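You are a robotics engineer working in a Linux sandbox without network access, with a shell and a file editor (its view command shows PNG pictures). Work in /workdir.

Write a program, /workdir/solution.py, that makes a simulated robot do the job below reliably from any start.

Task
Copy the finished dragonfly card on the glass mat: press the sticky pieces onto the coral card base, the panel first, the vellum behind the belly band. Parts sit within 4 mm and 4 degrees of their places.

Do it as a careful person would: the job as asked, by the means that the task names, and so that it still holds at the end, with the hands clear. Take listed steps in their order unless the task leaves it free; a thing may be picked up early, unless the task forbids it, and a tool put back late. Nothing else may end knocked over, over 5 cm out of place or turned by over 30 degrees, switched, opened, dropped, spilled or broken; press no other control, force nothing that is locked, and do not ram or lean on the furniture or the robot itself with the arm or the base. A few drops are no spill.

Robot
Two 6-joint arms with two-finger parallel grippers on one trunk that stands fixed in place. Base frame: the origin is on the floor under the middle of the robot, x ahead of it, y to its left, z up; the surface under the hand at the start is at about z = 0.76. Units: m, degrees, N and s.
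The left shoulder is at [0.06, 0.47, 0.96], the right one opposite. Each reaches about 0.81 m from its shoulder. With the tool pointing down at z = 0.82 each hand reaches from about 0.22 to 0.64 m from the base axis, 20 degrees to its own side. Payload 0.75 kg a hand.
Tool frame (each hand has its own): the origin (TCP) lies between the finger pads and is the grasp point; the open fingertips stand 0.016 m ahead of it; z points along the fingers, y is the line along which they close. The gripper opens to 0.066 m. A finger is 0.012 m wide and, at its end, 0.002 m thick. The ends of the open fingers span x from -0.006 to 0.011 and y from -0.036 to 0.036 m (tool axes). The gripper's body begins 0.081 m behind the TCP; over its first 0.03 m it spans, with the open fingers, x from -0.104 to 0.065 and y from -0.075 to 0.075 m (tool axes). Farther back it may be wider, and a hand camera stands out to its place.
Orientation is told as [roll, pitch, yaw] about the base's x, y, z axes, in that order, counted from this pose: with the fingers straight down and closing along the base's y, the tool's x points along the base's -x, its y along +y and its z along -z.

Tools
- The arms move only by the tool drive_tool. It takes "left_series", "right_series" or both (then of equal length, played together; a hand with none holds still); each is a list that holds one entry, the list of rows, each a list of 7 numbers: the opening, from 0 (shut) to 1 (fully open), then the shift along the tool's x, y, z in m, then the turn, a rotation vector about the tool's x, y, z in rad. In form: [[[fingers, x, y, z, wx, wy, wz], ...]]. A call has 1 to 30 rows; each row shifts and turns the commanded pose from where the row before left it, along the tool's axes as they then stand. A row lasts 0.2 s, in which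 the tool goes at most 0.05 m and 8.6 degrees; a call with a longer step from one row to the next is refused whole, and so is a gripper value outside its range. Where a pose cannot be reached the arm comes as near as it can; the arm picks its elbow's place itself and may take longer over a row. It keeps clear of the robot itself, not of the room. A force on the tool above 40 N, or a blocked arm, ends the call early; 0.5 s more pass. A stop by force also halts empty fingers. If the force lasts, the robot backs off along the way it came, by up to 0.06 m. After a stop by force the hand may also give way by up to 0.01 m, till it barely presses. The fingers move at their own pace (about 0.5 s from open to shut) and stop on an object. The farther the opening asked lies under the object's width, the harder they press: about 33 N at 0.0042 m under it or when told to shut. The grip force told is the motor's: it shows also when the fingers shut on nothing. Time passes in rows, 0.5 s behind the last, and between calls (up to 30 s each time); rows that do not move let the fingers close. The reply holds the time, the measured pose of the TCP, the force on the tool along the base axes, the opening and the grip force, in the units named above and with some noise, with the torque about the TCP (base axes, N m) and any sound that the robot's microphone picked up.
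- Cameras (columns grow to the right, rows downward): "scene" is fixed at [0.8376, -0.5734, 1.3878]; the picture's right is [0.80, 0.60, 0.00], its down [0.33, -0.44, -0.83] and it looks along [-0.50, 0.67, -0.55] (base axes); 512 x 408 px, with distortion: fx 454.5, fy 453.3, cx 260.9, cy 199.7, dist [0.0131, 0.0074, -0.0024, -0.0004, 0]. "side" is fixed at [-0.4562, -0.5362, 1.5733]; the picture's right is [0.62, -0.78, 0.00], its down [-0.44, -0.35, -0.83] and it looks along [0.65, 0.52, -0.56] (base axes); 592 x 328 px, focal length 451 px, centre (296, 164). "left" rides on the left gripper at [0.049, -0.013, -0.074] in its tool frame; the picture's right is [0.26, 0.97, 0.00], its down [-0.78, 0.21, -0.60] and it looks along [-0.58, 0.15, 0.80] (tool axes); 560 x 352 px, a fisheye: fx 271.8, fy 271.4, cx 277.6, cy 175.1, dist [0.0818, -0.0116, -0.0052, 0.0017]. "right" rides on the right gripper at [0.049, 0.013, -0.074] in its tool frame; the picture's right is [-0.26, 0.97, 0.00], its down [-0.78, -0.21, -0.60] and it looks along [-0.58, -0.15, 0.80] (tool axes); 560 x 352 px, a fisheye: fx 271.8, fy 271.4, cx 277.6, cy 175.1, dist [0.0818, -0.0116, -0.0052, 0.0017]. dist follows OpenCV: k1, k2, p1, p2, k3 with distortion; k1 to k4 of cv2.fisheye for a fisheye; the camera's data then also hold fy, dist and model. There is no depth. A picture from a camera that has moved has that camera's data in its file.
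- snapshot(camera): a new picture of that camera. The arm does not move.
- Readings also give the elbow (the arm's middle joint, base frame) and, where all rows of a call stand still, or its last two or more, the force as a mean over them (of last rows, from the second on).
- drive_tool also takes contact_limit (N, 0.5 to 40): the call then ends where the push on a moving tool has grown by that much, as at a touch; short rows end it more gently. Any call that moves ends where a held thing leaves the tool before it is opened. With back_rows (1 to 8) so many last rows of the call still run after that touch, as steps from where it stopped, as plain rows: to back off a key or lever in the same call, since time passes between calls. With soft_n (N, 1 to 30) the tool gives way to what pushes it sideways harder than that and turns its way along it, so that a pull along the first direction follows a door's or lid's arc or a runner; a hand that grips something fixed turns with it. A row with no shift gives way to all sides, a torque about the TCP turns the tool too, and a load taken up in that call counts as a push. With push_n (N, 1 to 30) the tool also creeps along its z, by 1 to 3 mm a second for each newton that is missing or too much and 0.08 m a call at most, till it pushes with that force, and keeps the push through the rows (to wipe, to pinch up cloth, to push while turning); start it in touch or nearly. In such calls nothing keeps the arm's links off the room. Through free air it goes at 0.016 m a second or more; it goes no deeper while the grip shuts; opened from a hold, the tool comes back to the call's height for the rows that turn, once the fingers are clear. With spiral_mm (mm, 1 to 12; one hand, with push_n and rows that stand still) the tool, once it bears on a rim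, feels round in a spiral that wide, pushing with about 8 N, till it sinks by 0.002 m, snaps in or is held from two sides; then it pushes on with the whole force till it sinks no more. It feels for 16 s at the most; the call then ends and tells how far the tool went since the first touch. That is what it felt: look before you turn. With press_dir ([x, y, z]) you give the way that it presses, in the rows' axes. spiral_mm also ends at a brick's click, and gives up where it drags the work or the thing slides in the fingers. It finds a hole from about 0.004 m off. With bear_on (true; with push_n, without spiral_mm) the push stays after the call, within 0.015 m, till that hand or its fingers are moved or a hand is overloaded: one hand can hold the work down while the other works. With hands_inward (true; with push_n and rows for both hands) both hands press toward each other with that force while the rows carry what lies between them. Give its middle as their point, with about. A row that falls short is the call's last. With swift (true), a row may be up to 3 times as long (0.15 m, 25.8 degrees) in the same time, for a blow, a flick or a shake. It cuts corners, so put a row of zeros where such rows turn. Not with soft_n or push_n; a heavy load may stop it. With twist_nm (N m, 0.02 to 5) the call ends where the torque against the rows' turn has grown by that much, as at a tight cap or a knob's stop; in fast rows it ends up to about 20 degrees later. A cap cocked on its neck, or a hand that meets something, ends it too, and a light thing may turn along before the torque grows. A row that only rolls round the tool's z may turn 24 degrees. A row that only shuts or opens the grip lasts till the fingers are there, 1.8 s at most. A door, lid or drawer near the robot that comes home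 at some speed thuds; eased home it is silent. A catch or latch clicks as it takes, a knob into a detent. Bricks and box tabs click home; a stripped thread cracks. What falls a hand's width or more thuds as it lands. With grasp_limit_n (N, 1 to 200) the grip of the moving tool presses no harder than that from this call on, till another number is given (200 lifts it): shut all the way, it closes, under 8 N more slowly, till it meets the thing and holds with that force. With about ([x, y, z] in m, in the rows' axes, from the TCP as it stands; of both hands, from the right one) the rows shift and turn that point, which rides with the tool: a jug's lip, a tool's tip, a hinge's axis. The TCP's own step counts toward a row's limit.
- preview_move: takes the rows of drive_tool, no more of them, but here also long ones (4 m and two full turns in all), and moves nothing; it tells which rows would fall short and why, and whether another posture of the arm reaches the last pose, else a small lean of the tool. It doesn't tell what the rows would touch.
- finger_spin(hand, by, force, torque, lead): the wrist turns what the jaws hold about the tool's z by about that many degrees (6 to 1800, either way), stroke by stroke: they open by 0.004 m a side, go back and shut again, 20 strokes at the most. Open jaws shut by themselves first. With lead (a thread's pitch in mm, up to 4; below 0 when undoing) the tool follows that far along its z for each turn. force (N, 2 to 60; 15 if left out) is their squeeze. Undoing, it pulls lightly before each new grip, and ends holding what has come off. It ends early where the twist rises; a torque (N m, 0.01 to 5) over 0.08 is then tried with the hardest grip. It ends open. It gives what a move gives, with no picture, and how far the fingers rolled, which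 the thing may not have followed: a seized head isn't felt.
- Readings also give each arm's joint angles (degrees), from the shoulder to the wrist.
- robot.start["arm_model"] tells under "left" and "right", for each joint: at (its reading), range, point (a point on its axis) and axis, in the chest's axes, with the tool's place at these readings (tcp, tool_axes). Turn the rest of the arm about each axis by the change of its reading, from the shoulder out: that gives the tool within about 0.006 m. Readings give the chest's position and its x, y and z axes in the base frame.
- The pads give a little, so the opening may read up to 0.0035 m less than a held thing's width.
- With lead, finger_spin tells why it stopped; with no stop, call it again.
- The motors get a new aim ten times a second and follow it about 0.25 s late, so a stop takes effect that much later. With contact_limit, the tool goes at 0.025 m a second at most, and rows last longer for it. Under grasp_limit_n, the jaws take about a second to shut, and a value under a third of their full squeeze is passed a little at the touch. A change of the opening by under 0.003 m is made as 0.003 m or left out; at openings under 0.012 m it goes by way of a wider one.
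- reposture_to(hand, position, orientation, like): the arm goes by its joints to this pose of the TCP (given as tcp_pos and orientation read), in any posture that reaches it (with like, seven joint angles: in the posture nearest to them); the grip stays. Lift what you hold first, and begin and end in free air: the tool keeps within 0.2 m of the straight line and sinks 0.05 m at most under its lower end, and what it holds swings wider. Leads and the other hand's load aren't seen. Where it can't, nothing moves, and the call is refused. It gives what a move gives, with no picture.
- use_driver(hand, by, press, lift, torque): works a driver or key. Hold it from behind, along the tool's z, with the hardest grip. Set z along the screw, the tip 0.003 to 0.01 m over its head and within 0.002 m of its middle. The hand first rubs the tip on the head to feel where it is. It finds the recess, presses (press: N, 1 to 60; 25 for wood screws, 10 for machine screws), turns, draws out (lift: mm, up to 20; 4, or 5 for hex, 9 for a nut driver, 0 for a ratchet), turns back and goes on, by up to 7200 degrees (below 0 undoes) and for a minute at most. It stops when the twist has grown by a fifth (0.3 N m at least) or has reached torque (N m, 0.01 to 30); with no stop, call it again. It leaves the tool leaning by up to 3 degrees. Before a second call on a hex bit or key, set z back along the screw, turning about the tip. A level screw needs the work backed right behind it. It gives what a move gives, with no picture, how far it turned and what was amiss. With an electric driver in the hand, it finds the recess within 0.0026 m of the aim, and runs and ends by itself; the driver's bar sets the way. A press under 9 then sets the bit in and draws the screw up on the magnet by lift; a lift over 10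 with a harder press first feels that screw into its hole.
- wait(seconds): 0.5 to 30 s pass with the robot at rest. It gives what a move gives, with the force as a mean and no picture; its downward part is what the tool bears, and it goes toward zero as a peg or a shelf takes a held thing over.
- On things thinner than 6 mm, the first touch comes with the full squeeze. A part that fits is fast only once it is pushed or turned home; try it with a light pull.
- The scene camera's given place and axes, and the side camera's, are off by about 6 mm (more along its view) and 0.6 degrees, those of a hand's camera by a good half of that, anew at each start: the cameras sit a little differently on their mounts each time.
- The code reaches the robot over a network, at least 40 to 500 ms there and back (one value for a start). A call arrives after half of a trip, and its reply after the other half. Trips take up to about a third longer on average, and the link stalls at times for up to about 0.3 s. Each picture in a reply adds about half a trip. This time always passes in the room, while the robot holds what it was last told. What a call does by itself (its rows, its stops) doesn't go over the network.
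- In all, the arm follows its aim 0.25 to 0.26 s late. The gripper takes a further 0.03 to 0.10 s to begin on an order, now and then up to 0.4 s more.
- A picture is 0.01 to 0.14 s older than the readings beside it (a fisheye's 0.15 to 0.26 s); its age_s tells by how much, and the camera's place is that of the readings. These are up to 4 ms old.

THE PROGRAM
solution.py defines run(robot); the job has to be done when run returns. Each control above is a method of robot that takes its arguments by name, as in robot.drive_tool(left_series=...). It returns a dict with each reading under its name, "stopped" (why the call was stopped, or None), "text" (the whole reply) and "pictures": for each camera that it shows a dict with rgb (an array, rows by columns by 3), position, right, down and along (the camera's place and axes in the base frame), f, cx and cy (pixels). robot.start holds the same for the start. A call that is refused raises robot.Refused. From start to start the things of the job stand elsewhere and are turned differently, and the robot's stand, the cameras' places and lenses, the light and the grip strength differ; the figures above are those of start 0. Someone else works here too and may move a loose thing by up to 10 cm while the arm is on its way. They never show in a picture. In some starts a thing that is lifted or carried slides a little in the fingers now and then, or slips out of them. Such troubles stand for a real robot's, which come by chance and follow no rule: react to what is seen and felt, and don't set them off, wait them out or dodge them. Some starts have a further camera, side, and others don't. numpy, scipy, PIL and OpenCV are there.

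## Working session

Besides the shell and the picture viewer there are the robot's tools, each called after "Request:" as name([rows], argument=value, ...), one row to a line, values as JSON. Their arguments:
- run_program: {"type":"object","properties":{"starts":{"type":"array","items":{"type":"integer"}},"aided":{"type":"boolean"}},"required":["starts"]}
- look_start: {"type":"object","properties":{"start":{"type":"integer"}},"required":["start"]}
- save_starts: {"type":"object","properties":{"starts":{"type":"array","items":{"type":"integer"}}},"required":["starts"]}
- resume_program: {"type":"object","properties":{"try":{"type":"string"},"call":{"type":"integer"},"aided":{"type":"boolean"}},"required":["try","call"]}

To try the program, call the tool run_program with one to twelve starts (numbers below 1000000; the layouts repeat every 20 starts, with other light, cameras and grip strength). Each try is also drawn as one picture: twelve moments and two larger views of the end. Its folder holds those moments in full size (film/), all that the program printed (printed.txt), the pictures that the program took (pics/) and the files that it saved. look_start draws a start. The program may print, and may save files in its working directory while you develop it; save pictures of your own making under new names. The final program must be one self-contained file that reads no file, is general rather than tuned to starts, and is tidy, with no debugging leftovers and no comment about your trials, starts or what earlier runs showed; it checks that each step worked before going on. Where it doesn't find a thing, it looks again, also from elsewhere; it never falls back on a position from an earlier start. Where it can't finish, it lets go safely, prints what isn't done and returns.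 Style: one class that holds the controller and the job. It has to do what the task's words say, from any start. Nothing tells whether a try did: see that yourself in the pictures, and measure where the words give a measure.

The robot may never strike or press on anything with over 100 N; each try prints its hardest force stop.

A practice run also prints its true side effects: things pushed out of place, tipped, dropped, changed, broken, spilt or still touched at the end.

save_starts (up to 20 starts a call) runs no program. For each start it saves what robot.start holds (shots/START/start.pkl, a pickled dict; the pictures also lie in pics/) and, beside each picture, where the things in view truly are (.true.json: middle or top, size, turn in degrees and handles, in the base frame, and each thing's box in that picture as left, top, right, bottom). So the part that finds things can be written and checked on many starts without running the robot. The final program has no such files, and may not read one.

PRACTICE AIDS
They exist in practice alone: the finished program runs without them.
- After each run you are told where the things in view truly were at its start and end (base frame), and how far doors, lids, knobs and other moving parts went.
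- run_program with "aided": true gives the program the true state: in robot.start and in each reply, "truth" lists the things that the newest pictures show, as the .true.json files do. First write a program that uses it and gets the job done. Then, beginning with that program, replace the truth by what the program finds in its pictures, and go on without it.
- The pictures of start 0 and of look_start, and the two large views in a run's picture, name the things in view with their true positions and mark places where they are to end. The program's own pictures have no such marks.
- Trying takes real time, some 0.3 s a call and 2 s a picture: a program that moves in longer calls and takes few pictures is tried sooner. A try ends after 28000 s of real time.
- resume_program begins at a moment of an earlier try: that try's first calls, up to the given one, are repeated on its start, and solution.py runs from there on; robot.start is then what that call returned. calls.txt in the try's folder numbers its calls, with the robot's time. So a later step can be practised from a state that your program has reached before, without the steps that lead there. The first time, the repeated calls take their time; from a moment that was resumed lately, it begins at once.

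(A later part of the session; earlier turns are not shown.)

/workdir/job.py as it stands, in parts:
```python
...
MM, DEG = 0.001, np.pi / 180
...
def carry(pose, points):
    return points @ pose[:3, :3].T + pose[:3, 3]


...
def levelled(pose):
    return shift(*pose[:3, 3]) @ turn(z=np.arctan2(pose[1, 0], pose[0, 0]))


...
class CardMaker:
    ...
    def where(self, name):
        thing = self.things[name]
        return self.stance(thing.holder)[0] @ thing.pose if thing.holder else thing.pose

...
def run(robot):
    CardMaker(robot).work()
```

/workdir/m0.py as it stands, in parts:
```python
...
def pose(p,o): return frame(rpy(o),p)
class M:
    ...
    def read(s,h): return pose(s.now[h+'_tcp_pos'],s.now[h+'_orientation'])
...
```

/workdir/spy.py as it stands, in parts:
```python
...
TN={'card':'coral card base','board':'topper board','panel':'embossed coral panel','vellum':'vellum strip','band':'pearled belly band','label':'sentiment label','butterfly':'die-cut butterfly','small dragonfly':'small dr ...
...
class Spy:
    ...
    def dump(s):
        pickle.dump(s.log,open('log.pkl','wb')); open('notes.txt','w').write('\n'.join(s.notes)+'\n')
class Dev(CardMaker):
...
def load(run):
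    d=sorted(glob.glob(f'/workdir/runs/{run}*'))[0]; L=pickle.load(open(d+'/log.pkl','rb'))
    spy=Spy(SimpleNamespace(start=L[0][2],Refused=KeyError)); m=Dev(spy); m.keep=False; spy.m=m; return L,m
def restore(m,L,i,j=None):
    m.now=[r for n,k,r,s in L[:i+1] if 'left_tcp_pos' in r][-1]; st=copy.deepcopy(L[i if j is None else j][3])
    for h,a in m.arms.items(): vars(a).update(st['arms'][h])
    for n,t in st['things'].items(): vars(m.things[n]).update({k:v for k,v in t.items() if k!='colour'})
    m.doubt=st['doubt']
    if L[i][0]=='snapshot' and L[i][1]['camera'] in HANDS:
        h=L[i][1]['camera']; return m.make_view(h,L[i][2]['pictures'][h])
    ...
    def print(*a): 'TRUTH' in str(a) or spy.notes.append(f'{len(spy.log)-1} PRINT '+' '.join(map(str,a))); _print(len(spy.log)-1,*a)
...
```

```bash
cd /workdir && sed -n 800,1140p job.py
```

```text
            if self.look_at_seat(name):
                return
            self.find_board()
            if self.look_at_seat(name):
                return
        elif not thing.astray and self.look_at(name):
            return
        thing.astray, last_seen = True, thing.pose[:2, 3]
        any_turn = np.pi / 2 if len(thing.corners) == 4 else np.pi
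        self.open_wide('right')
        for view, spot in self.lookouts('right', last_seen[1]):
            if (self.find_fallen(view, name, last_seen, (0.05, 0.025), 35 * DEG)
                    or self.find_fallen(view, name, spot, (0.12, 0.14), any_turn)):
                self.loosen(name, spread(2, 4, 15, 2))
                if self.look_at(name):
                    return
        raise RuntimeError(f'the {name} is not to be seen')

    def find_fallen(self, view, name, middle, span, swing):
        """Search for a fallen topper, which may lie high, on the card or on a post, or low."""
        planes = [level(*middle, height + self.things[name].thickness) for height in (POST_TOP, BOARD_TOP - 2 * MM)]
        return self.discover(view, name, planes, span, swing, spread(3, 6, 6, 4))

    # ---------------------------------------------------------------- the panel

    @staticmethod
    def under_edge(panel, raised, pitch, opening, depth, hinge=PANEL_WIDTH):
        """The left hand with its lower finger under the panel's left edge, which is raised about a hinge line."""
        inward, upward = hinge * (1 - np.cos(raised)), hinge * np.sin(raised)
        edge = panel @ shift(x=inward - PANEL_WIDTH / 2, z=upward - PANEL_THICKNESS)
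        return edge @ turn(z=-90 * DEG) @ turn(x=-90 * DEG - pitch) @ shift(-PAD_MIDDLE, -opening / 2, depth)

    @staticmethod
    def tipped(panel, raised, hinge=PANEL_WIDTH):
        line = shift(x=hinge - PANEL_WIDTH / 2, z=-PANEL_THICKNESS)
        return panel @ line @ turn(y=raised) @ inv(line)

    def see_panel(self, reach):
        view = self.snap('left')
        if not self.fit(view, self.things['panel'], reach):
            raise InterruptedError('the panel was not where it had been')
        if reach > 9:
            self.see_card(self.without(view, 'panel'), reach)
        return self.where('panel')

    def pick_panel(self):
        """Slip a finger under the edge that juts out from its board, tip the panel up and pinch it."""
        opening, depth, hinge = 24 * MM, 10 * MM, PANEL_WIDTH - PANEL_OVERHANG
        self.open_wide('left')
        self.survey('left', 'panel', self.where('card')[1, 3] + 0.21, PANEL_TOP, 'card')
        self.line('left', self.where('panel') @ shift(0.06, 0, 0.14) @ leaning('left'))
        panel = self.see_panel(13)
        beside = shift(0, 0.02, 0.07) @ self.under_edge(panel, 0, 40 * DEG, opening, depth)
        self.glide('left', self.inverse('left', beside))
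        panel = self.see_panel(9)
        self.set_grip('left', opening)
        self.line('left', self.under_edge(panel, 0, PANEL_TILT, opening - 10 * MM, -12 * MM))
        panel = self.see_panel(6)
        self.settle('left', self.under_edge(panel, 0, PANEL_TILT, opening - 6 * MM, -8 * MM))
        self.settle('left', self.under_edge(panel, 0, PANEL_TILT, opening - 4 * MM, depth))
        self.trace('left', [self.under_edge(panel, raised, PANEL_TILT, opening, depth, hinge)
                            for raised in eased(9) * 18 * DEG])
        self.pinch_panel(self.under_edge(panel, PANEL_TILT, PANEL_TILT, PANEL_THICKNESS, depth, hinge),
                         self.tipped(panel, PANEL_TILT, hinge), 30 * MM)
        self.things['panel'].taken_at = self.stance('left')[0]

    def pinch_panel(self, pinch, panel, height):
        if self.set_grip('left', 0, 5) < 1 * MM:
            raise InterruptedError('the fingers missed the panel')
        self.put('panel', inv(pinch) @ panel, spread(3, 0.5, 1, 2), 'left')
        self.line('left', shift(z=height) @ pinch, 6 * MM)
        self.set_grip('left', 0, 15)

    def watch_panel(self):
        """See panel and card with the right hand's camera, which waits beside the card."""
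        view = self.snap('right')
        return self.see(view, 'panel') and self.see_card(self.without(view, 'panel'), 4)

    def tilted_over_card(self, height):
        """The left hand with the panel's right edge so high over its place, allowing for its slide on the way down."""
        goal = self.tipped(self.place_of('panel') @ self.allowance, PANEL_TILT)
        return shift(z=height) @ goal @ inv(self.things['panel'].pose)

    def aim_panel(self):
        """Bring the panel close over its place, as the right hand's camera sees it."""
        panel = self.things['panel']
        self.line('right', self.where('card') @ shift(0.09, 0, 0.14) @ leaning('right', 52 * DEG))
        if not self.see_card(self.without(self.snap('right'), 'panel'), 9):
            self.line('left', shift(z=panel.taken_at[2, 3] - self.stance('left')[0][2, 3]) @ self.stance('left')[0])
            self.line('left', panel.taken_at)
            self.find_card()
            raise InterruptedError('the card was not where it had been')
        self.line('left', self.tilted_over_card(max(8 * MM, gap(self.tilted_over_card(0), self.stance('left')[0])[2])))
        self.line('left', self.tilted_over_card(8 * MM))
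        for _ in range(2):
            seen = self.watch_panel()
            self.settle('left', self.tilted_over_card(5 * MM))
        if not seen:
            raise InterruptedError('panel and card were not seen together')

    def lay_panel(self, within=None):
        """Set its right edge on the card and let it down on the lower finger; take it up again if it sits amiss."""
        opening, pitch = 20 * MM, 50 * DEG
        self.alight('left', self.tilted_over_card(0))
        aim, finger = self.place_of('panel') @ self.allowance, carry(inv(self.things['panel'].pose), [PAD_MIDDLE, 0, 0])
        flat, depth = aim @ shift(y=finger[1]), finger[0] + PANEL_WIDTH / 2
        low = np.arcsin((depth * np.sin(pitch) + 2 * MM) / PANEL_WIDTH)
        way = [self.under_edge(flat, PANEL_TILT + (low - PANEL_TILT) * part, PANEL_TILT + (pitch - PANEL_TILT) * part,
                               opening, depth) for part in np.r_[0, eased(16)]]
        self.set_grip('left', opening)
        self.put('panel', self.tipped(aim, low), spread(2, 0.5, 0.4, 2))
        self.trace('left', way)
        if within and not (self.watch_panel() and self.in_place('panel', within)):
            miss = step_of(inv(self.laid_flat('panel')) @ self.place_of('panel'))
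            self.allowance = self.allowance @ pose_of(0.7 * miss)
            self.trace('left', way[::-1])
            self.pinch_panel(self.under_edge(flat, PANEL_TILT, PANEL_TILT, PANEL_THICKNESS, depth),
                             self.tipped(aim, PANEL_TILT), 8 * MM)
            return
        self.set_grip('right', 0, GRIP_FORCE)
        self.touch(levelled(self.where('panel') @ shift(x=52 * MM)), 35 * DEG)
        with self.bearing_down('right', 2):
            self.line('left', shift(y=depth + 6 * MM) @ self.stance('left')[0], 2 * MM)
        self.put('panel', self.place_of('panel'), spread(2, 0.1, 0.05, 2))
        self.park('left')

    def attach_panel(self, within):
        """Do the next thing that the panel needs; true once it is pressed on and seen in its place."""
        if not self.things['panel'].holder:
            if self.over_card('panel') and self.look_at('panel'):
                if not self.in_place('panel', TOLERANCE):
                    raise RuntimeError('the panel has stuck beside its place')
                self.press('panel')
                return self.look_at('panel') and self.in_place('panel', TOLERANCE)
            self.pick_panel()
        self.aim_panel()
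        self.lay_panel(within - 0.5)
        return False

    # ---------------------------------------------------------------- the toppers

    def raised(self, name, pose, height, slant):
        """A hand's pose raised by so much; with a limp strip it goes aslant, so that the free end stays put."""
        along = levelled(self.where(name))[:3, 0] * (self.things[name].droop > 0)
        return shift(*-slant * height * along) @ shift(z=height) @ pose

    def pick(self, name):
        """Take a topper by two edges, leaning the hand so that it also suits the topper's place."""
        thing = self.things[name]
        on_card = self.over_card(name)
        on_post = not on_card and thing.pose[2, 3] - thing.thickness > POST_TOP - 2 * MM
        liked = 30 * DEG if on_post or on_card else 14 * DEG

        def grip_at(lean, depth=0.0):
            grip = thing.pose @ thing.grip
            half_level = grip @ pose_of(step_of(inv(grip) @ levelled(grip)) / 2)
            return shift(z=-depth) @ half_level @ leaning('right', lean)

        def strain(lean):
            goals = [grip_at(lean), self.place_of(name) @ inv(thing.pose) @ grip_at(lean)]
            tilt = sum(norm(gap(self.nearest('right', goal), goal)[3:]) for goal in goals)
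            scrape = sum(max(0, POST_TOP + 12 * MM - carry(goal, HOUSING)[:, 2].min()) for goal in goals)
            return tilt + abs(lean - liked) / 10 + scrape * DEG / MM

        lean = min(np.radians([14, 18, 22, 26, 30, 33, 36]), key=strain)
        self.set_grip('right', thing.width + (16 if on_post else 10) * MM)
        self.line('right', grip_at(lean, -12 * MM), 8 * MM)
        if not self.fit(self.snap('right'), thing):
            thing.astray = True
            raise InterruptedError(f'the {name} was not where it had been')
        goal = grip_at(lean, thing.depth if on_post else thing.thickness + 0.5 * MM)
        self.alight('right', goal)
        # A topper that one finger pushes aside, or that is caught by its top edge, falls off its post.
        if on_post and self.settle('right', goal, 1.7) > 2.5 * MM:
            raise InterruptedError(f'the fingers did not come to rest round the {name}')
        if not (on_post or on_card):
            self.bear_down('right', 1)
        if abs(self.set_grip('right', 0, GRIP_FORCE) - thing.width) > 2.5 * MM:
            raise InterruptedError(f'the fingers missed the {name}')
        # The jaws centre and square what they take, so only the rest of the hand's miss is kept.
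        miss = step_of(inv(thing.pose @ thing.grip) @ self.stance('right')[0] @ inv(leaning('right', lean)))
        thing.taken_at, thing.astray = self.stance('right')[0], False
        self.put(name, inv(thing.grip @ pose_of(miss * [1, 0, 1, 1, 1, 0]) @ leaning('right', lean)),
                 spread(1, 0.5, 0.5, 1.5), 'right')
        self.set_grip('right', 0, HOLD_FORCE)
        if thing.droop:
            # The glue lets go of the post only to a slow peel.
            self.trace('right', [self.raised(name, thing.taken_at, z, 0.35) for z in np.linspace(0, 12 * MM, 36)])
        self.line('right', self.raised(name, thing.taken_at, 22 * MM + thing.droop + thing.depth / 2, 0.35), 3 * MM)
        if self.lost(name):
            raise InterruptedError(f'the {name} did not come along')

    def release_pose(self, name):
        """The hand over a held topper's place, with topper and fingertips just clear of the card."""
        thing, place = self.things[name], self.place_of(name)
        pose = self.nearest('right', place @ inv(thing.pose))
        pose = shift(*gap(pose @ thing.pose, place)[:2]) @ pose
        tips = carry(pose, np.outer([-1, 1], [0, thing.width / 2 + 5 * MM, 0]))
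        lowest = min(tips[:, 2].min() - 0.7 * MM, carry(pose @ thing.pose, thing.points)[:, 2].min() - thing.thickness)
        return shift(z=place[2, 3] - thing.thickness + 0.8 * MM - lowest) @ pose

    def hover(self, name, height, slant, pace):
        """Bring a held topper over its place and check on the card."""
        self.line('right', self.raised(name, self.release_pose(name), height, slant), pace)
        view = self.snap('right')
        if not self.see_card(view):
            self.find_card()
            raise InterruptedError('the card was not where it had been')
        return view

    def lay(self, name, within):
        """Look how the topper sits in the fingers, bring it down and let go, unless it has landed amiss."""
        thing = self.things[name]
        self.see(self.hover(name, 22 * MM + thing.droop, 0.65, 12 * MM), name)
        if thing.droop:
            # The aim is settled before the hanging end comes down, since fine trims after that would drag it.
            self.hover(name, thing.droop, 0.3, 4 * MM)
            self.settle('right', self.raised(name, self.release_pose(name), thing.droop, 0.3))
            low = self.raised(name, self.release_pose(name), 4.5 * MM, 0.1)
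            self.line('right', low, 3 * MM)
            self.settle('right', low, 2)
        else:
            self.see(self.hover(name, 9 * MM, 0, 4 * MM), name)
            self.alight('right', self.release_pose(name))
            if not self.in_place(name, within - 0.5):
                return self.rise('right', 15 * MM, 2 * MM)
        self.put(name, self.laid_flat(name), spread(1.5, 0.3, 0.5, 1.5))
        self.set_grip('right', thing.width + 8 * MM, HOLD_FORCE)
        self.rise('right', 15 * MM)

    def touch(self, spot, lean=30 * DEG):
        goal = spot @ leaning('right', lean)
        if self.stance('right')[0][2, 3] < goal[2, 3] + 6 * MM:
            self.rise('right', 10 * MM)
        self.line('right', shift(z=12 * MM) @ goal)
        self.alight('right', shift(z=1 * MM) @ goal)

    def press(self, name):
        """Press with the shut fingertips, which must come to bear at the height of the part's top."""
        self.set_grip('right', 0, GRIP_FORCE)
        for spot in self.things[name].spots:
            spot = self.laid_flat(name) @ spot
            self.touch(spot)
            with self.bearing_down('right', PRESS_FORCE):
                self.now = self.robot.wait(seconds=1.5)
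                sunk = spot[2, 3] - self.stance('right')[0][2, 3]
            if sunk > 3.5 * MM:
                raise InterruptedError(f'the fingertips did not bear on the {name}')

    def attach_topper(self, name, within):
        """Do the next thing that this topper needs; true once it is pressed on and seen in its place."""
        thing = self.things[name]
        if not thing.holder:
            self.find_topper(name)
            if self.in_place(name, TOLERANCE if thing.droop else within):
                self.press(name)
                return self.look_at(name) and self.in_place(name, TOLERANCE if thing.droop else LOOSEST)
            self.pick(name)
        self.lay(name, within)
        return False

    # ---------------------------------------------------------------- the job

    def park(self, hand):
        side = 1 if hand == 'left' else -1
        self.line(hand, shift(0, side * 0.02, 0.08) @ self.stance(hand)[0])
        aside = level(0.38, self.where('card')[1, 3] + 0.04 + side * 0.24, PARKED)
        self.glide(hand, self.inverse(hand, aside @ leaning(hand)))

    def recover(self):
        """After a step that went wrong: note what has left the fingers, and draw empty hands back."""
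        for name in self.held():
            thing = self.things[name]
            if self.lost(name):
                pose = levelled(self.where(name))
                self.put(name, shift(z=CARD_TOP + thing.thickness - pose[2, 3]) @ pose, spread(3, 5, 2, 3))
                thing.astray = True
        busy = [self.things[name].holder for name in self.held()]
        if 'right' not in busy:
            self.set_grip('right', self.now['right_gripper_width'] + 8 * MM, HOLD_FORCE)
            self.rise('right', 25 * MM)
        if 'left' not in busy and self.stance('left')[0][2, 3] < LOOKOUT - 0.05:
            self.set_grip('left', 20 * MM)
            self.line('left', shift(y=25 * MM) @ self.stance('left')[0], 2 * MM)
            self.park('left')

    def attach(self, name):
        troubled = False
        for attempt in range(TRIES):
            within = min(TIGHTEST + 0.25 * max(0, attempt - 1), LOOSEST)
            try:
                if troubled:
                    self.recover()
                troubled = False
                if self.attach_panel(within) if name == 'panel' else self.attach_topper(name, within):
                    return
            except InterruptedError as trouble:
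                print(f'Working on the {name}: {trouble}.')
                troubled = True
        raise RuntimeError(f'the {name} could not be brought to its place')

    def give_up(self):
        """Set down what is held, the panel on the card and a topper where it was taken, and let go."""
        self.recover()
        if self.things['panel'].holder:
            self.line('left', self.tilted_over_card(8 * MM))
            self.lay_panel()
        for name in self.held():
            thing = self.things[name]
            above = shift(z=25 * MM + thing.droop) @ thing.taken_at
            self.rise('right', gap(self.stance('right')[0], above)[2])
            self.line('right', above)
            self.line('right', thing.taken_at, 3 * MM)
            self.put(name, self.where(name), spread(3, 3, 2, 3))
            self.recover()

    def work(self):
        to_do = list(PARTS)
        try:
            self.reposture('left', level(0.38, 0.3, PARKED) @ leaning('left'))
            self.reposture('right', level(0.39, -0.03, LOOKOUT) @ leaning('right'))
            self.find_card()
            while to_do:
                if to_do[0] == 'vellum':
                    self.find_board()
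                self.attach(to_do[0])
                to_do.pop(0)
            stayed = self.look_at('panel') and self.in_place('panel', TOLERANCE)
            print('The card is finished.' if stayed else 'All is pressed on, but the panel is not seen in its place.')
        except (RuntimeError, InterruptedError, self.robot.Refused) as trouble:
            print(f'Stopped: {trouble}. Not done: {", ".join(to_do)}.')
            with suppress(InterruptedError, self.robot.Refused):
                self.give_up()
        with suppress(InterruptedError, self.robot.Refused):
            self.park('right')


def run(robot):
    CardMaker(robot).work()
```

```bash
cd /workdir && cat spy.py; echo ------; cat drop2.py; echo ------; cat mk.sh; echo -----; cat t94.py
```

```text
# ======== development wrapper ========
import pickle, copy, traceback, glob, sys, time
T0=time.time(); LIMIT=60*60
np.set_printoptions(precision=2, suppress=True, linewidth=200)
TN={'card':'coral card base','board':'topper board','panel':'embossed coral panel','vellum':'vellum strip','band':'pearled belly band','label':'sentiment label','butterfly':'die-cut butterfly','small dragonfly':'small dragonfly','large dragonfly':'large dragonfly'}
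def show(T): return np.r_[T[:3,3]*1e3,Rotation.from_matrix(T[:3,:3]).as_euler('xyz',degrees=True)]
def mmdeg(g): return np.r_[g[:3]/MM,g[3:]/DEG]
def fmt(v,p=1): return '['+' '.join(f'{x:.{p}f}' for x in v)+']'
def overlay(m,view,things,k=1.5):
    im=cv2.resize(view.lens['rgb'],None,fx=k,fy=k,interpolation=cv2.INTER_CUBIC)
    for t in things:
        t=m.things[t] if isinstance(t,str) else t
        for u in m.project(view,carry(inv(m.camera(view))@m.seen_at(view,t),t.points)):
            cv2.circle(im,tuple(int(round(v*k+(k-1)/2)) for v in u),1,(0,255,0),-1)
    return im
def state(m): return dict(arms=copy.deepcopy({h:{k:v for k,v in vars(a).items() if k in('aim','grip','slack','slack_doubt','offsets','mount','aligned')} for h,a in m.arms.items()}),
    things=copy.deepcopy({n:{k:v for k,v in vars(t).items() if k not in('points','tangents','normals','corners','spots','seat','grip','place','name','width','depth','droop','thickness','colour','colours','reach','overlaps','sides')} for n,t in m.things.items()}),doubt=m.doubt.astype(np.float64))
class Spy:
    def __init__(s,robot): s.r=robot; s.start=robot.start; s.Refused=robot.Refused; s.log=[('start',{},robot.start,None)]; s.m=None; s.truth={}; s.notes=[]; s.note(robot.start)
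    def note(s,r):
        for t in r.get('truth') or []:
            o=s.truth.get(t['name']); s.truth[t['name']]=t
            if o and t['name'] in('topper board','card platform','panel board') and norm(np.subtract(o['centre'],t['centre']))>.004: s.say('TRUTH MOVED',t['name'],o['centre'],o['yaw'],t['centre'],t['yaw'],loud=True)
    def say(s,*a,loud=False):
        line=f'{len(s.log)-1} '+' '.join(str(x) for x in a); s.notes.append(line)
        if loud: print(line)
    def tr(s,n):
        t=s.truth.get(TN[n]); return t and f"T{t['centre']} {t['yaw']} t{t['tilt']}"
    def __getattr__(s,n):
        def call(**kw):
            if time.time()-T0>LIMIT: raise TimeoutError('real time')
            r=getattr(s.r,n)(**kw)
            st=state(s.m) if s.m else None
            if st and n!='snapshot' and len(s.log)%1: st['doubt']=None
            s.log.append((n,kw,r,st)); s.note(r)
            if r.get('stopped'): s.say('STOPPED',r['stopped'])
            return r
        return call
    def dump(s):
        pickle.dump(s.log,open('log.pkl','wb')); open('notes.txt','w').write('\n'.join(s.notes)+'\n')
class Dev(CardMaker):
    keep=True
    def say(m,*a,**k): m.robot.say(*a,**k)
    def support(m,edges,whole):
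        view,thing=m.cur,edges.thing
        m.last=CardMaker.support(edges,whole); m.shot=overlay(m,view,[thing]) if m.keep else None; m.lastpose=m.seen_at(view,thing); return m.last
    def fit(m,view,thing,*a,**k):
        m.cur=view; m.last=-1; m.lastpose=m.seen_at(view,thing); m.shot=view.lens['rgb']; before=m.seen_at(view,thing); ok=super().fit(view,thing,*a,**k); n=thing.name
        if not ok and len(a)>1 and a[1]>=.85: return ok
        m.say('  fit',view.hand[0],n,'ok' if ok else 'FAIL','%.2f'%m.last,fmt(show(m.lastpose)),'d',fmt(mmdeg(step_of(inv(before)@m.lastpose))),m.robot.tr(n) if n in TN else '')
        if m.keep: cv2.imwrite('o%03d_%s%s.jpg'%(len(m.robot.log)-1,n[:5].strip(),'' if ok else '_FAIL'),m.shot[...,::-1])
        return ok
    def alight(m,h,goal,**k):
        i=len(m.robot.log); super().alight(h,goal,**k); m.say('  alight',len(m.robot.log)-i,fmt(mmdeg(gap(goal,m.stance(h)[0]))))
    def settle(m,h,goal,*a):
        i=len(m.robot.log); r=super().settle(h,goal,*a); m.say('  settle',len(m.robot.log)-i,fmt(mmdeg(gap(goal,m.stance(h)[0]))),'%.1f'%(r/MM)); return r
    def in_place(m,n,within):
        ok=super().in_place(n,within); m.say(' in_place',n,ok,fmt(mmdeg(step_of(inv(m.place_of(n))@m.where(n))))); return ok
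    def set_grip(m,h,o,*a,**k):
        w=super().set_grip(h,o,*a,**k); m.say('  grip',h[0],'%.1f'%(o/MM),'->',w,m.now[h+'_grasp_force']); return w
    @contextmanager
    def bearing_down(m,h,F):
        T=m.stance(h)[0]
        with super().bearing_down(h,F):
            yield
            m.say('  bear',F,fmt(mmdeg(gap(T,m.stance(h)[0]))),'z %.1f'%((m.stance(h)[0][2,3]-m.where('card')[2,3])/MM),m.now.get(h+'_mean force'))
    def recover(m):
        m.say('RECOVER'); super().recover()
for _n in ('attach','peel','pick','lay','press','find_topper','survey','pick_panel','aim_panel','lay_panel','give_up','park'):
    def _w(n):
        def f(m,*a,**k): m.say(n,*[x for x in a if isinstance(x,str)],'t=%.0f'%m.now['time_s']); return getattr(CardMaker,n)(m,*a,**k)
        return f
    if hasattr(CardMaker,_n): setattr(Dev,_n,_w(_n))
def load(run):
    d=sorted(glob.glob(f'/workdir/runs/{run}*'))[0]; L=pickle.load(open(d+'/log.pkl','rb'))
    spy=Spy(SimpleNamespace(start=L[0][2],Refused=KeyError)); m=Dev(spy); m.keep=False; spy.m=m; return L,m
def restore(m,L,i,j=None):
    m.now=[r for n,k,r,s in L[:i+1] if 'left_tcp_pos' in r][-1]; st=copy.deepcopy(L[i if j is None else j][3])
    for h,a in m.arms.items(): vars(a).update(st['arms'][h])
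    for n,t in st['things'].items(): vars(m.things[n]).update({k:v for k,v in t.items() if k!='colour'})
    m.doubt=st['doubt']
    if L[i][0]=='snapshot' and L[i][1]['camera'] in HANDS:
        h=L[i][1]['camera']; return m.make_view(h,L[i][2]['pictures'][h])
def snaps(L): return [i for i,l in enumerate(L) if l[0]=='snapshot']
def resume(robot,run,i):
    L,m=load(run); spy=Spy(robot); spy.m=m; m.robot=spy; m.keep=True; restore(m,L,i+1 if i+1<len(L) else i); spy.log=L[:i+1]
    for h,a in m.arms.items(): a.aim,a.grip=L[i][3]['arms'][h]['aim'],L[i][3]['arms'][h]['grip']
    for l in L[:i+1]: spy.note(l[2])
    if 'left_tcp_pos' in robot.start: m.now=robot.start
    else: m.now=[r for n,k,r,s in L[:i+1] if 'left_tcp_pos' in r][-1]
    return spy,m
def verdict(spy):
    c=spy.truth.get(TN['card']); out=[]
    if not c: return ''
    C=shift(*c['centre'])@turn(z=c['yaw']*DEG)
    for n in PARTS:
        t=spy.truth.get(TN[n])
        if t: d=carry(inv(C),np.array(t['centre']))[:2]/MM-PARTS[n]['place'][:2]; out.append(f"{n[:5]}({d[0]:.0f},{d[1]:.0f},{t['yaw']-c['yaw']:.0f})")
    return ' '.join(out)
_print=print
def run(robot):
    global print
    spy=Spy(robot); m=Dev(spy); spy.m=m
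    def print(*a): 'TRUTH' in str(a) or spy.notes.append(f'{len(spy.log)-1} PRINT '+' '.join(map(str,a))); _print(len(spy.log)-1,*a)
    try: m.work()
    except TimeoutError: _print('CUT OFF BY MY TIME GUARD')
    finally: spy.dump(); _print(len(spy.log),'calls',m.now['time_s'],'s',verdict(spy))
------


class Done(Exception): pass
class Drop(Dev):
    def slip(m,name,h,f):
        m.say('INJECT',name,'%.2f'%f,fmt(show(m.where(name))))
        m.set_grip(h,m.things[name].width+6*MM,HOLD_FORCE); m.set_grip(h,0,HOLD_FORCE)
        m.say('FELL',name,'%.2f'%f,m.robot.tr(name))
        t=m.robot.truth[TN[name]]; m.fell=f"{name[:5]} z{t['centre'][2]} t{t['tilt']} @{len(m.robot.log)-1}"; m.errs=0
        raise InterruptedError('injected')
    def hover(m,name,height,slant,pace):
        t=m.robot.truth[TN[name]]; good=t['centre'][2]>.785 and norm(np.subtract(t['centre'],m.where(name)[:3,3]))<.008
        if m.fell: m.res.append(m.fell+(' OK' if good else ' BADHOLD')+'*'*m.errs); m.fell=None
        goal=m.raised(name,m.release_pose(name),height,slant); start=m.stance('right')[0]; g=gap(start,goal)
        room=(m.where('card')[1,3]-.085-m.where(name)[1,3])
        if m.left and room>.02:
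            m.left-=1; f=m.rng.uniform(.005,room*(.7 if m.left else 1))/g[1]; g=g*f
            m.line('right',frame(rotation(g[3:])@start[:3,:3],start[:3,3]+g[:3]),pace); m.slip(name,'right',f)
        m.line('right',goal,pace); m.line('right',shift(z=-15*MM)@goal,pace)
        m.put(name,m.laid_flat(name),spread(1.5,.3,.5,1.5)); m.set_grip('right',m.things[name].width+8*MM,HOLD_FORCE); m.rise('right',15*MM)
        raise Done
    def recover(m): m.errs+=1; super().recover()
    def work(m):
        m.reposture('left', level(0.38, 0.3, PARKED) @ leaning('left')); m.reposture('right', level(0.39, -0.03, LOOKOUT) @ leaning('right'))
        m.find_card(); m.find_board()
        for name in m.names:
            m.left=2; m.fell=None; m.errs=-1
            try: m.attach(name)
            except Done: pass
            except RuntimeError as e:
                m.res.append(f'{m.fell} FAILED {str(e)[-14:]}'); m.give_up()
TRIES=6
def run(robot):
    global print
    spy=Spy(robot); m=Drop(spy); spy.m=m; m.res=[]
    m.rng=np.random.default_rng(int(abs(robot.start['right_tcp_pos'][0]*1e4*7+robot.start['left_tcp_pos'][1]*1e4)))
    m.names=['band']+list(m.rng.permutation(['large dragonfly','label','small dragonfly','butterfly']))
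    def print(*a): spy.notes.append(f'{len(spy.log)-1} PRINT '+' '.join(map(str,a)))
    try: m.work()
    except TimeoutError: _print('CUT OFF BY MY TIME GUARD',m.fell)
    finally: spy.dump(); _print(len(spy.log),'calls',' | '.join(m.res))
------
#!/bin/bash
# mk.sh addon 'extra python'
cat job.py spy.py $1 > solution.py; echo "$2" >> solution.py; python -c "import solution"
-----
import glob,re,sys,numpy as np,collections
R=collections.defaultdict(list)
for d in sorted(sum((glob.glob(f'runs/{a}*') for a in sys.argv[1:]),[])):
    try: N=open(d+'/notes.txt').read().split('\n')
    except: continue
    last={}
    for l in N:
        m=re.search(r'in_place (.*) (True|False) \[(.*)\]',l)
        if m and m.group(2)=='True': last[m.group(1)]=np.array(m.group(3).split(),float)[[0,1,5]]
    for n,v in last.items(): R[n].append(v)
np.set_printoptions(precision=2,suppress=True)
for n,r in R.items(): r=np.array(r); print(n,len(r),r.mean(0),r.std(0),np.sort(np.hypot(r[:,0],r[:,1]))[-3:])
```

```bash
cd /workdir && ls -d runs/061* | head -3; d=$(ls -d runs/061* | head -1); grep -v "  fit\|  grip" $d/notes.txt | head -60; cat t82.py | head -40
```

```text
runs/061_start33
runs/061_start34
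runs/061_start35
2 survey right card t=4
6 survey right card t=9
8 survey right board t=13
10 attach band t=17
10 find_topper band t=17
12  in_place band False [248.0 -5.3 2.1 0.0 0.1 -3.8]
12 pick band t=21
18   alight 3 [0.4 -1.2 -0.1 -0.1 -0.1 0.3]
18   settle 0 [0.4 -1.2 -0.1 -0.1 -0.1 0.3] 1.3
21 lay band t=38
22 INJECT band 0.14 [338.8 -216.4 804.4 -0.4 -0.1 -92.2]
24 FELL band 0.14 T[0.339, -0.218, 0.783] -94.0 t0
24 PRINT Working on the band: injected.
24 RECOVER
26 find_topper band t=48
31  in_place band False [215.2 -3.8 2.3 0.3 -0.0 -3.5]
31 pick band t=56
39   alight 5 [0.1 1.4 0.3 0.1 -0.1 0.1]
39   settle 0 [0.1 1.4 0.3 0.1 -0.1 0.1] 1.5
42 lay band t=78
43 INJECT band 0.51 [339.1 -106.3 805.9 0.1 -0.2 -90.9]
45 FELL band 0.51 T[0.341, -0.107, 0.775] -92.0 t6
45 PRINT Working on the band: injected.
45 RECOVER
47 find_topper band t=89
52  in_place band False [104.9 0.4 -6.3 1.3 4.8 -2.2]
52 pick band t=97
61   alight 6 [0.3 -0.2 -0.5 -0.0 0.1 0.0]
65 lay band t=121
69 attach large dragonfly t=129
69 find_topper large dragonfly t=129
72  in_place large dragonfly False [231.3 62.5 1.3 -0.0 -0.0 -3.3]
72 pick large dragonfly t=134
82   alight 7 [0.1 -0.9 -0.7 -0.5 -0.3 0.6]
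82   settle 0 [0.1 -0.9 -0.7 -0.5 -0.3 0.6] 1.1
85 lay large dragonfly t=161
86 INJECT large dragonfly 0.33 [397.0 -125.2 810.6 -0.2 -0.2 -91.7]
88 FELL large dragonfly 0.33 T[0.399, -0.127, 0.766] -92.0 t12
88 PRINT Working on the large dragonfly: injected.
88 RECOVER
90 find_topper large dragonfly t=173
95  in_place large dragonfly False [154.6 43.8 -16.5 -0.5 -12.9 -2.1]
95 pick large dragonfly t=180
103   alight 5 [0.1 1.4 1.0 0.3 -0.4 0.3]
105 PRINT Working on the large dragonfly: the fingers missed the large dragonfly.
105 RECOVER
107 find_topper large dragonfly t=204
113  in_place large dragonfly False [154.2 39.7 -15.0 -1.7 -12.3 15.9]
113 pick large dragonfly t=215
124   alight 8 [-0.2 -0.5 0.2 -0.1 -0.1 -0.3]
128 lay large dragonfly t=243
129 INJECT large dragonfly 0.20 [381.5 -92.6 798.4 -2.7 -9.8 -76.6]
131 FELL large dragonfly 0.20 T[0.384, -0.096, 0.769] -70.0 t20
131 PRINT Working on the large dragonfly: injected.
131 RECOVER
133 find_topper large dragonfly t=254
138  in_place large dragonfly False [125.2 28.0 -13.7 2.8 19.2 18.3]
138 pick large dragonfly t=262
144   alight 3 [-0.0 0.1 0.3 0.2 -0.1 0.1]
148 lay large dragonfly t=282
exec(open('job.py').read()); exec(open('spy.py').read())
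import collections,multiprocessing as mp,os
def do(run):
    L,m=load(run); out=[]; cnt=collections.Counter()
    for i in snaps(L):
        if L[i][1]['camera']!='right': continue
        for name in ('band','large dragonfly','small dragonfly','butterfly'):
            st=L[i][3]['things'][name]; t=[x for x in L[i][2].get('truth') or [] if x['name']==TN[name]]
            if not t or st['holder'] or st['taken_at'] is None: continue
            t=t[0]; c=np.array(t['centre']); yaw=t['yaw']
            if t['tilt']<3 and c[2]>.779: continue
            th=m.things[name]; v=restore(m,L,i); th.astray=True; z=v.lens['position'][2]; key=(name,tuple(np.round(c,2)),z>=.97)
            u=m.project(v,carry(inv(m.camera(v)),np.array([c])))
            if not(20<u[0,0]<540 and 20<u[0,1]<330 and m.sample(v.clear,u[None])[0,0]>.99) or cnt[key]>=1: continue
            T=m.stance('right')[0]
            if z>=.97:
                if abs(T[2,3]-LOOKOUT)>.02 or abs(T[0,3]-c[0])>.12 or abs(T[1,3]+.03-c[1])>.14: continue
                ok=m.find_fallen(v,name,np.array(c[:2])+[.006,.03],(.05,.025),35*DEG)
            else:
                if norm(T[:2,3]-c[:2])>.04: continue
                m.put(name,shift(*c)@shift(.002,.001,.004)@turn(z=yaw*DEG),spread(3,5,15,3)); ok=m.see(v,name)
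            cnt[key]+=1
            P=show(m.where(name)); e=P[:3]-c*1e3
            good=ok and norm(e[:2])<14 and abs((P[5]-yaw+90)%180-90)<12
            out.append((name[:5],'H' if z>=.97 else 'L','ok' if good else 'BAD' if ok else 'miss',run[2:],i,t['tilt'],round(c[2],3)))
    return out
runs=[d[5:] for d in sorted(glob.glob('runs/05[4567]*')) if os.path.exists(d+'/log.pkl') and ('left the tool' in open(d+'/notes.txt').read() or 'FELL' in open(d+'/notes.txt').read())]
with mp.Pool(2) as p: R=sum(p.map(do,runs),[])
print(sorted(collections.Counter(r[:3] for r in R).items())); print([r for r in R if r[2]!='ok'])
```

```bash
cd /workdir && cat > t100.py <<'EOF'
exec(open('job.py').read()); exec(open('spy.py').read())
import re,multiprocessing as mp,os,sys
POSTS={'vellum':(0,-75,45,6),'band':(0,-20,45,6),'label':(55,35,20,4.5),'large dragonfly':(-55,62,11,6),'small dragonfly':(55.5,83,7,5.5),'butterfly':(98,-50,5.5,5.5)}
def do(run):
    L,m=load(run); N=open(f'runs/{run}/notes.txt').read().split('\n'); out=[]
    fell=None
    for k,l in enumerate(N):
        w=l.split()
        if len(w)>1 and w[1]=='FELL': fell=l; n=0
        if len(w)>1 and w[1]=='attach': fell=None
        if len(w)>1 and w[1]=='pick' and fell:
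            n+=1
            i=int(w[0]); name=' '.join(w[2:-1]); restore(m,L,i+1); t=m.things[name]
            res='?'; al=''
            for l2 in N[k+1:]:
                if ' alight ' in l2 and not al: al=l2.split('alight')[1].split()[0]+':'+l2.split('[')[1].split()[2]
                if ' lay ' in l2: res='ok'; break
                if 'PRINT' in l2: res=l2.split(': ')[-1][:22]; break
            pts=[]
            for nm,(x,y,a,b) in POSTS.items():
                g=np.stack(np.meshgrid(np.linspace(x-a,x+a,int(a)+2),np.linspace(y-b,y+b,int(b)+2),[13.8]),-1).reshape(-1,3)*MM; pts.append(g)
            pts=carry(m.where('board'),np.vstack(pts))
            loc=carry(inv(levelled(t.pose@t.grip)),pts)/MM
            inx=np.abs(loc[:,0])<10
            gapy=(np.abs(loc[inx,1]).min()-t.width/MM/2) if inx.any() else 99
            tilt=np.degrees(np.arccos(t.pose[2,2])); g=t.pose@t.grip
            roll=np.degrees(np.arcsin(g[2,1]))
            tr=[x for j in range(i+1) for x in L[j][2].get('truth') or [] if x['name']==TN[name]][-1]
            out.append((name[:5],run[-2:],i,n,round(gapy),round(tilt),round(roll),tr['tilt'],round(t.pose[2,3]*1e3),al,res))
    return out
runs=[d[5:] for d in sorted(glob.glob(f'runs/{sys.argv[1]}*')) if os.path.exists(d+'/log.pkl')]
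with mp.Pool(2) as p: R=sum(p.map(do,runs),[])
pickle.dump(R,open('t100.pkl','wb'))
for r in sorted(R,key=lambda r:(r[0],r[4])):
    if r[4]<18 or r[-1]!='ok' or r[5]>15: print(*r)
print(len(R))
EOF
time python t100.py 061
```

```text
band 33 31 1 -13 0 0 0 784 5:0.3 ok
band 36 32 1 -13 1 -1 0 783 8:-0.3 ok
band 41 34 1 -13 1 -1 0 784 7:-0.4 ok
band 42 37 1 -13 1 -1 0 783 7:-0.5 ok
band 42 60 1 -13 0 0 0 783 3:-0.6 ok
band 44 32 1 -13 0 0 0 783 3:-0.7 ok
band 45 32 1 -13 0 0 0 783 6:-0.9 ok
band 46 35 1 -13 12 0 12 782 9:0.2 ok
butte 39 330 1 -9 31 23 44 776  the butterfly was not 
butte 39 341 2 -9 31 22 44 778  the butterfly was not 
butte 39 352 3 -9 31 22 44 776  the butterfly was not 
butte 39 362 4 -9 28 21 44 776  the butterfly was not 
butte 39 372 5 -9 33 23 44 777  the butterfly was not 
butte 39 382 6 -9 30 21 44 775  the butterfly was not 
butte 44 215 1 -9 1 0 0 790 8:-0.2 ok
butte 36 102 1 -7 25 22 39 775  the butterfly was not 
butte 36 113 2 -7 25 22 39 776  the butterfly was not 
butte 36 124 3 -7 24 21 39 776  the butterfly was not 
butte 36 135 4 -7 25 22 39 775  the butterfly was not 
butte 36 146 5 -6 26 22 39 776  the butterfly was not 
butte 36 157 6 -6 26 22 39 777  the butterfly was not 
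butte 37 455 6 -6 2 2 0 778 15:3.2 the fingers missed the
butte 37 427 5 -4 2 2 0 778 15:4.7 the fingers missed the
butte 37 370 3 0 5 3 0 778 16:4.3 the fingers missed the
butte 37 399 4 0 5 4 0 778 15:2.6 the fingers missed the
butte 37 343 2 3 3 2 0 777 14:5.4 the fingers missed the
butte 37 316 1 7 4 4 0 777 14:5.2 the fingers missed the
butte 43 226 1 17 1 1 0 774 5:-0.4 ok
butte 34 220 1 28 40 8 43 777 4:-0.0 ok
butte 42 248 1 99 19 -13 18 767 14:8.9 the fingers missed the
butte 42 275 2 99 6 6 0 766 14:11.7 the fingers missed the
butte 42 302 3 99 3 3 0 766 15:8.9 the fingers missed the
butte 44 239 1 99 19 11 18 770 5:0.3 ok
label 34 281 1 -6 5 -5 0 784 4:0.3 ok
label 41 94 1 -6 3 3 0 788 10:1.3 ok
label 41 126 1 -6 1 1 0 788 8:1.7 ok
label 44 495 6 -4 5 -5 0 777 14:14.4 the fingers missed the
label 46 431 5 -4 3 -2 0 771 14:12.5 the fingers missed the
label 35 207 1 -3 50 50 61 773 10:1.9 the fingers missed the
label 44 469 5 -3 9 2 0 779 14:11.6 the fingers missed the
label 46 404 4 -3 4 -4 0 770 14:12.3 the fingers missed the
label 39 223 3 -1 4 -3 0 788 14:1.8 ok
label 39 163 1 0 7 -6 0 788 14:2.1 the fingers did not co
label 39 193 2 0 6 -6 0 788 14:2.1 the fingers did not co
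label 42 170 1 0 5 -3 0 789 9:1.7 ok
label 44 433 4 0 5 3 0 773 14:13.5 the label did not come
label 46 377 3 0 2 -2 0 770 14:12.3 the fingers missed the
label 44 344 1 2 6 -6 0 771 14:14.2 the fingers missed the
label 44 371 2 2 7 -6 0 771 14:15.0 the fingers missed the
label 44 397 3 2 6 -5 0 771 14:14.8 the fingers missed the
label 46 351 2 2 2 -2 0 770 14:12.4 the force on the tool 
label 46 324 1 4 4 -4 0 770 14:12.4 the fingers missed the
label 36 240 1 43 28 28 37 774 4:0.5 the label did not come
label 43 288 1 48 22 -2 20 781 5:0.4 ok
label 42 151 1 49 22 1 18 782 3:0.5 ok
label 37 253 1 62 27 6 26 786 5:-0.4 ok
label 34 301 1 99 22 0 21 780 4:0.2 ok
label 35 235 2 99 9 4 164 767  the label was not wher
label 35 250 3 99 10 5 164 767  the label was not wher
label 35 267 4 99 16 5 164 769  the label was not wher
label 35 282 5 99 16 5 164 769  the label was not wher
label 39 260 1 99 1 0 0 760 9:0.8 the fingers missed the
large 41 289 1 -11 23 18 23 780 8:0.1 ok
large 34 156 1 -1 19 14 19 778 5:0.1 ok
large 44 135 3 6 6 5 6 775 14:0.8 ok
large 33 95 1 99 13 5 12 768 5:1.0 the fingers missed the
large 33 138 1 99 19 -2 20 771 3:0.3 ok
large 34 176 2 99 17 13 17 778 5:0.5 ok
large 39 414 1 99 22 15 22 770 7:-1.2 ok
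large 42 372 1 99 6 6 6 772 8:1.4 the fingers missed the
large 44 90 1 99 6 5 6 773 8:1.1 the fingers missed the
large 44 111 2 99 6 6 6 773 11:1.2 the fingers missed the
large 46 145 1 99 25 15 25 773 6:-0.6 ok
large 46 168 1 99 21 -7 22 771 14:4.9 the fingers missed the
large 46 195 2 99 20 -6 20 770 14:2.5 the fingers missed the
large 46 222 3 99 18 -3 19 770 2:0.1 ok
small 33 197 1 -11 3 -3 0 786 6:0.1 ok
small 34 91 1 -11 5 -5 0 791 8:1.2 ok
small 43 161 1 -11 41 -15 42 783 5:0.3 the fingers missed the
small 46 262 1 -11 4 -4 0 785 3:0.4 ok
small 45 255 1 -5 29 9 31 780 8:-1.4 ok
small 37 141 1 2 45 -45 49 780 6:0.6 the fingers missed the
small 37 164 2 2 46 -46 49 781 7:0.5 the fingers missed the
small 37 188 3 2 45 -45 49 781 3:0.2 the fingers missed the
small 37 208 4 4 45 -45 49 782 5:0.5 the fingers missed the
small 42 96 1 27 22 -6 22 778 8:-1.1 the fingers missed the
small 36 185 1 72 36 2 36 781 7:-0.4 197 PRINT 197 TRUTH MO
small 37 94 1 82 30 -20 32 785 7:-1.6 the fingers missed the
small 41 215 1 90 29 -14 29 779 7:0.5 the fingers missed the
small 46 281 1 99 27 -9 27 771 6:-0.4 ok
137
real	0m0.980s
user	0m1.134s
sys	0m0.451s
```

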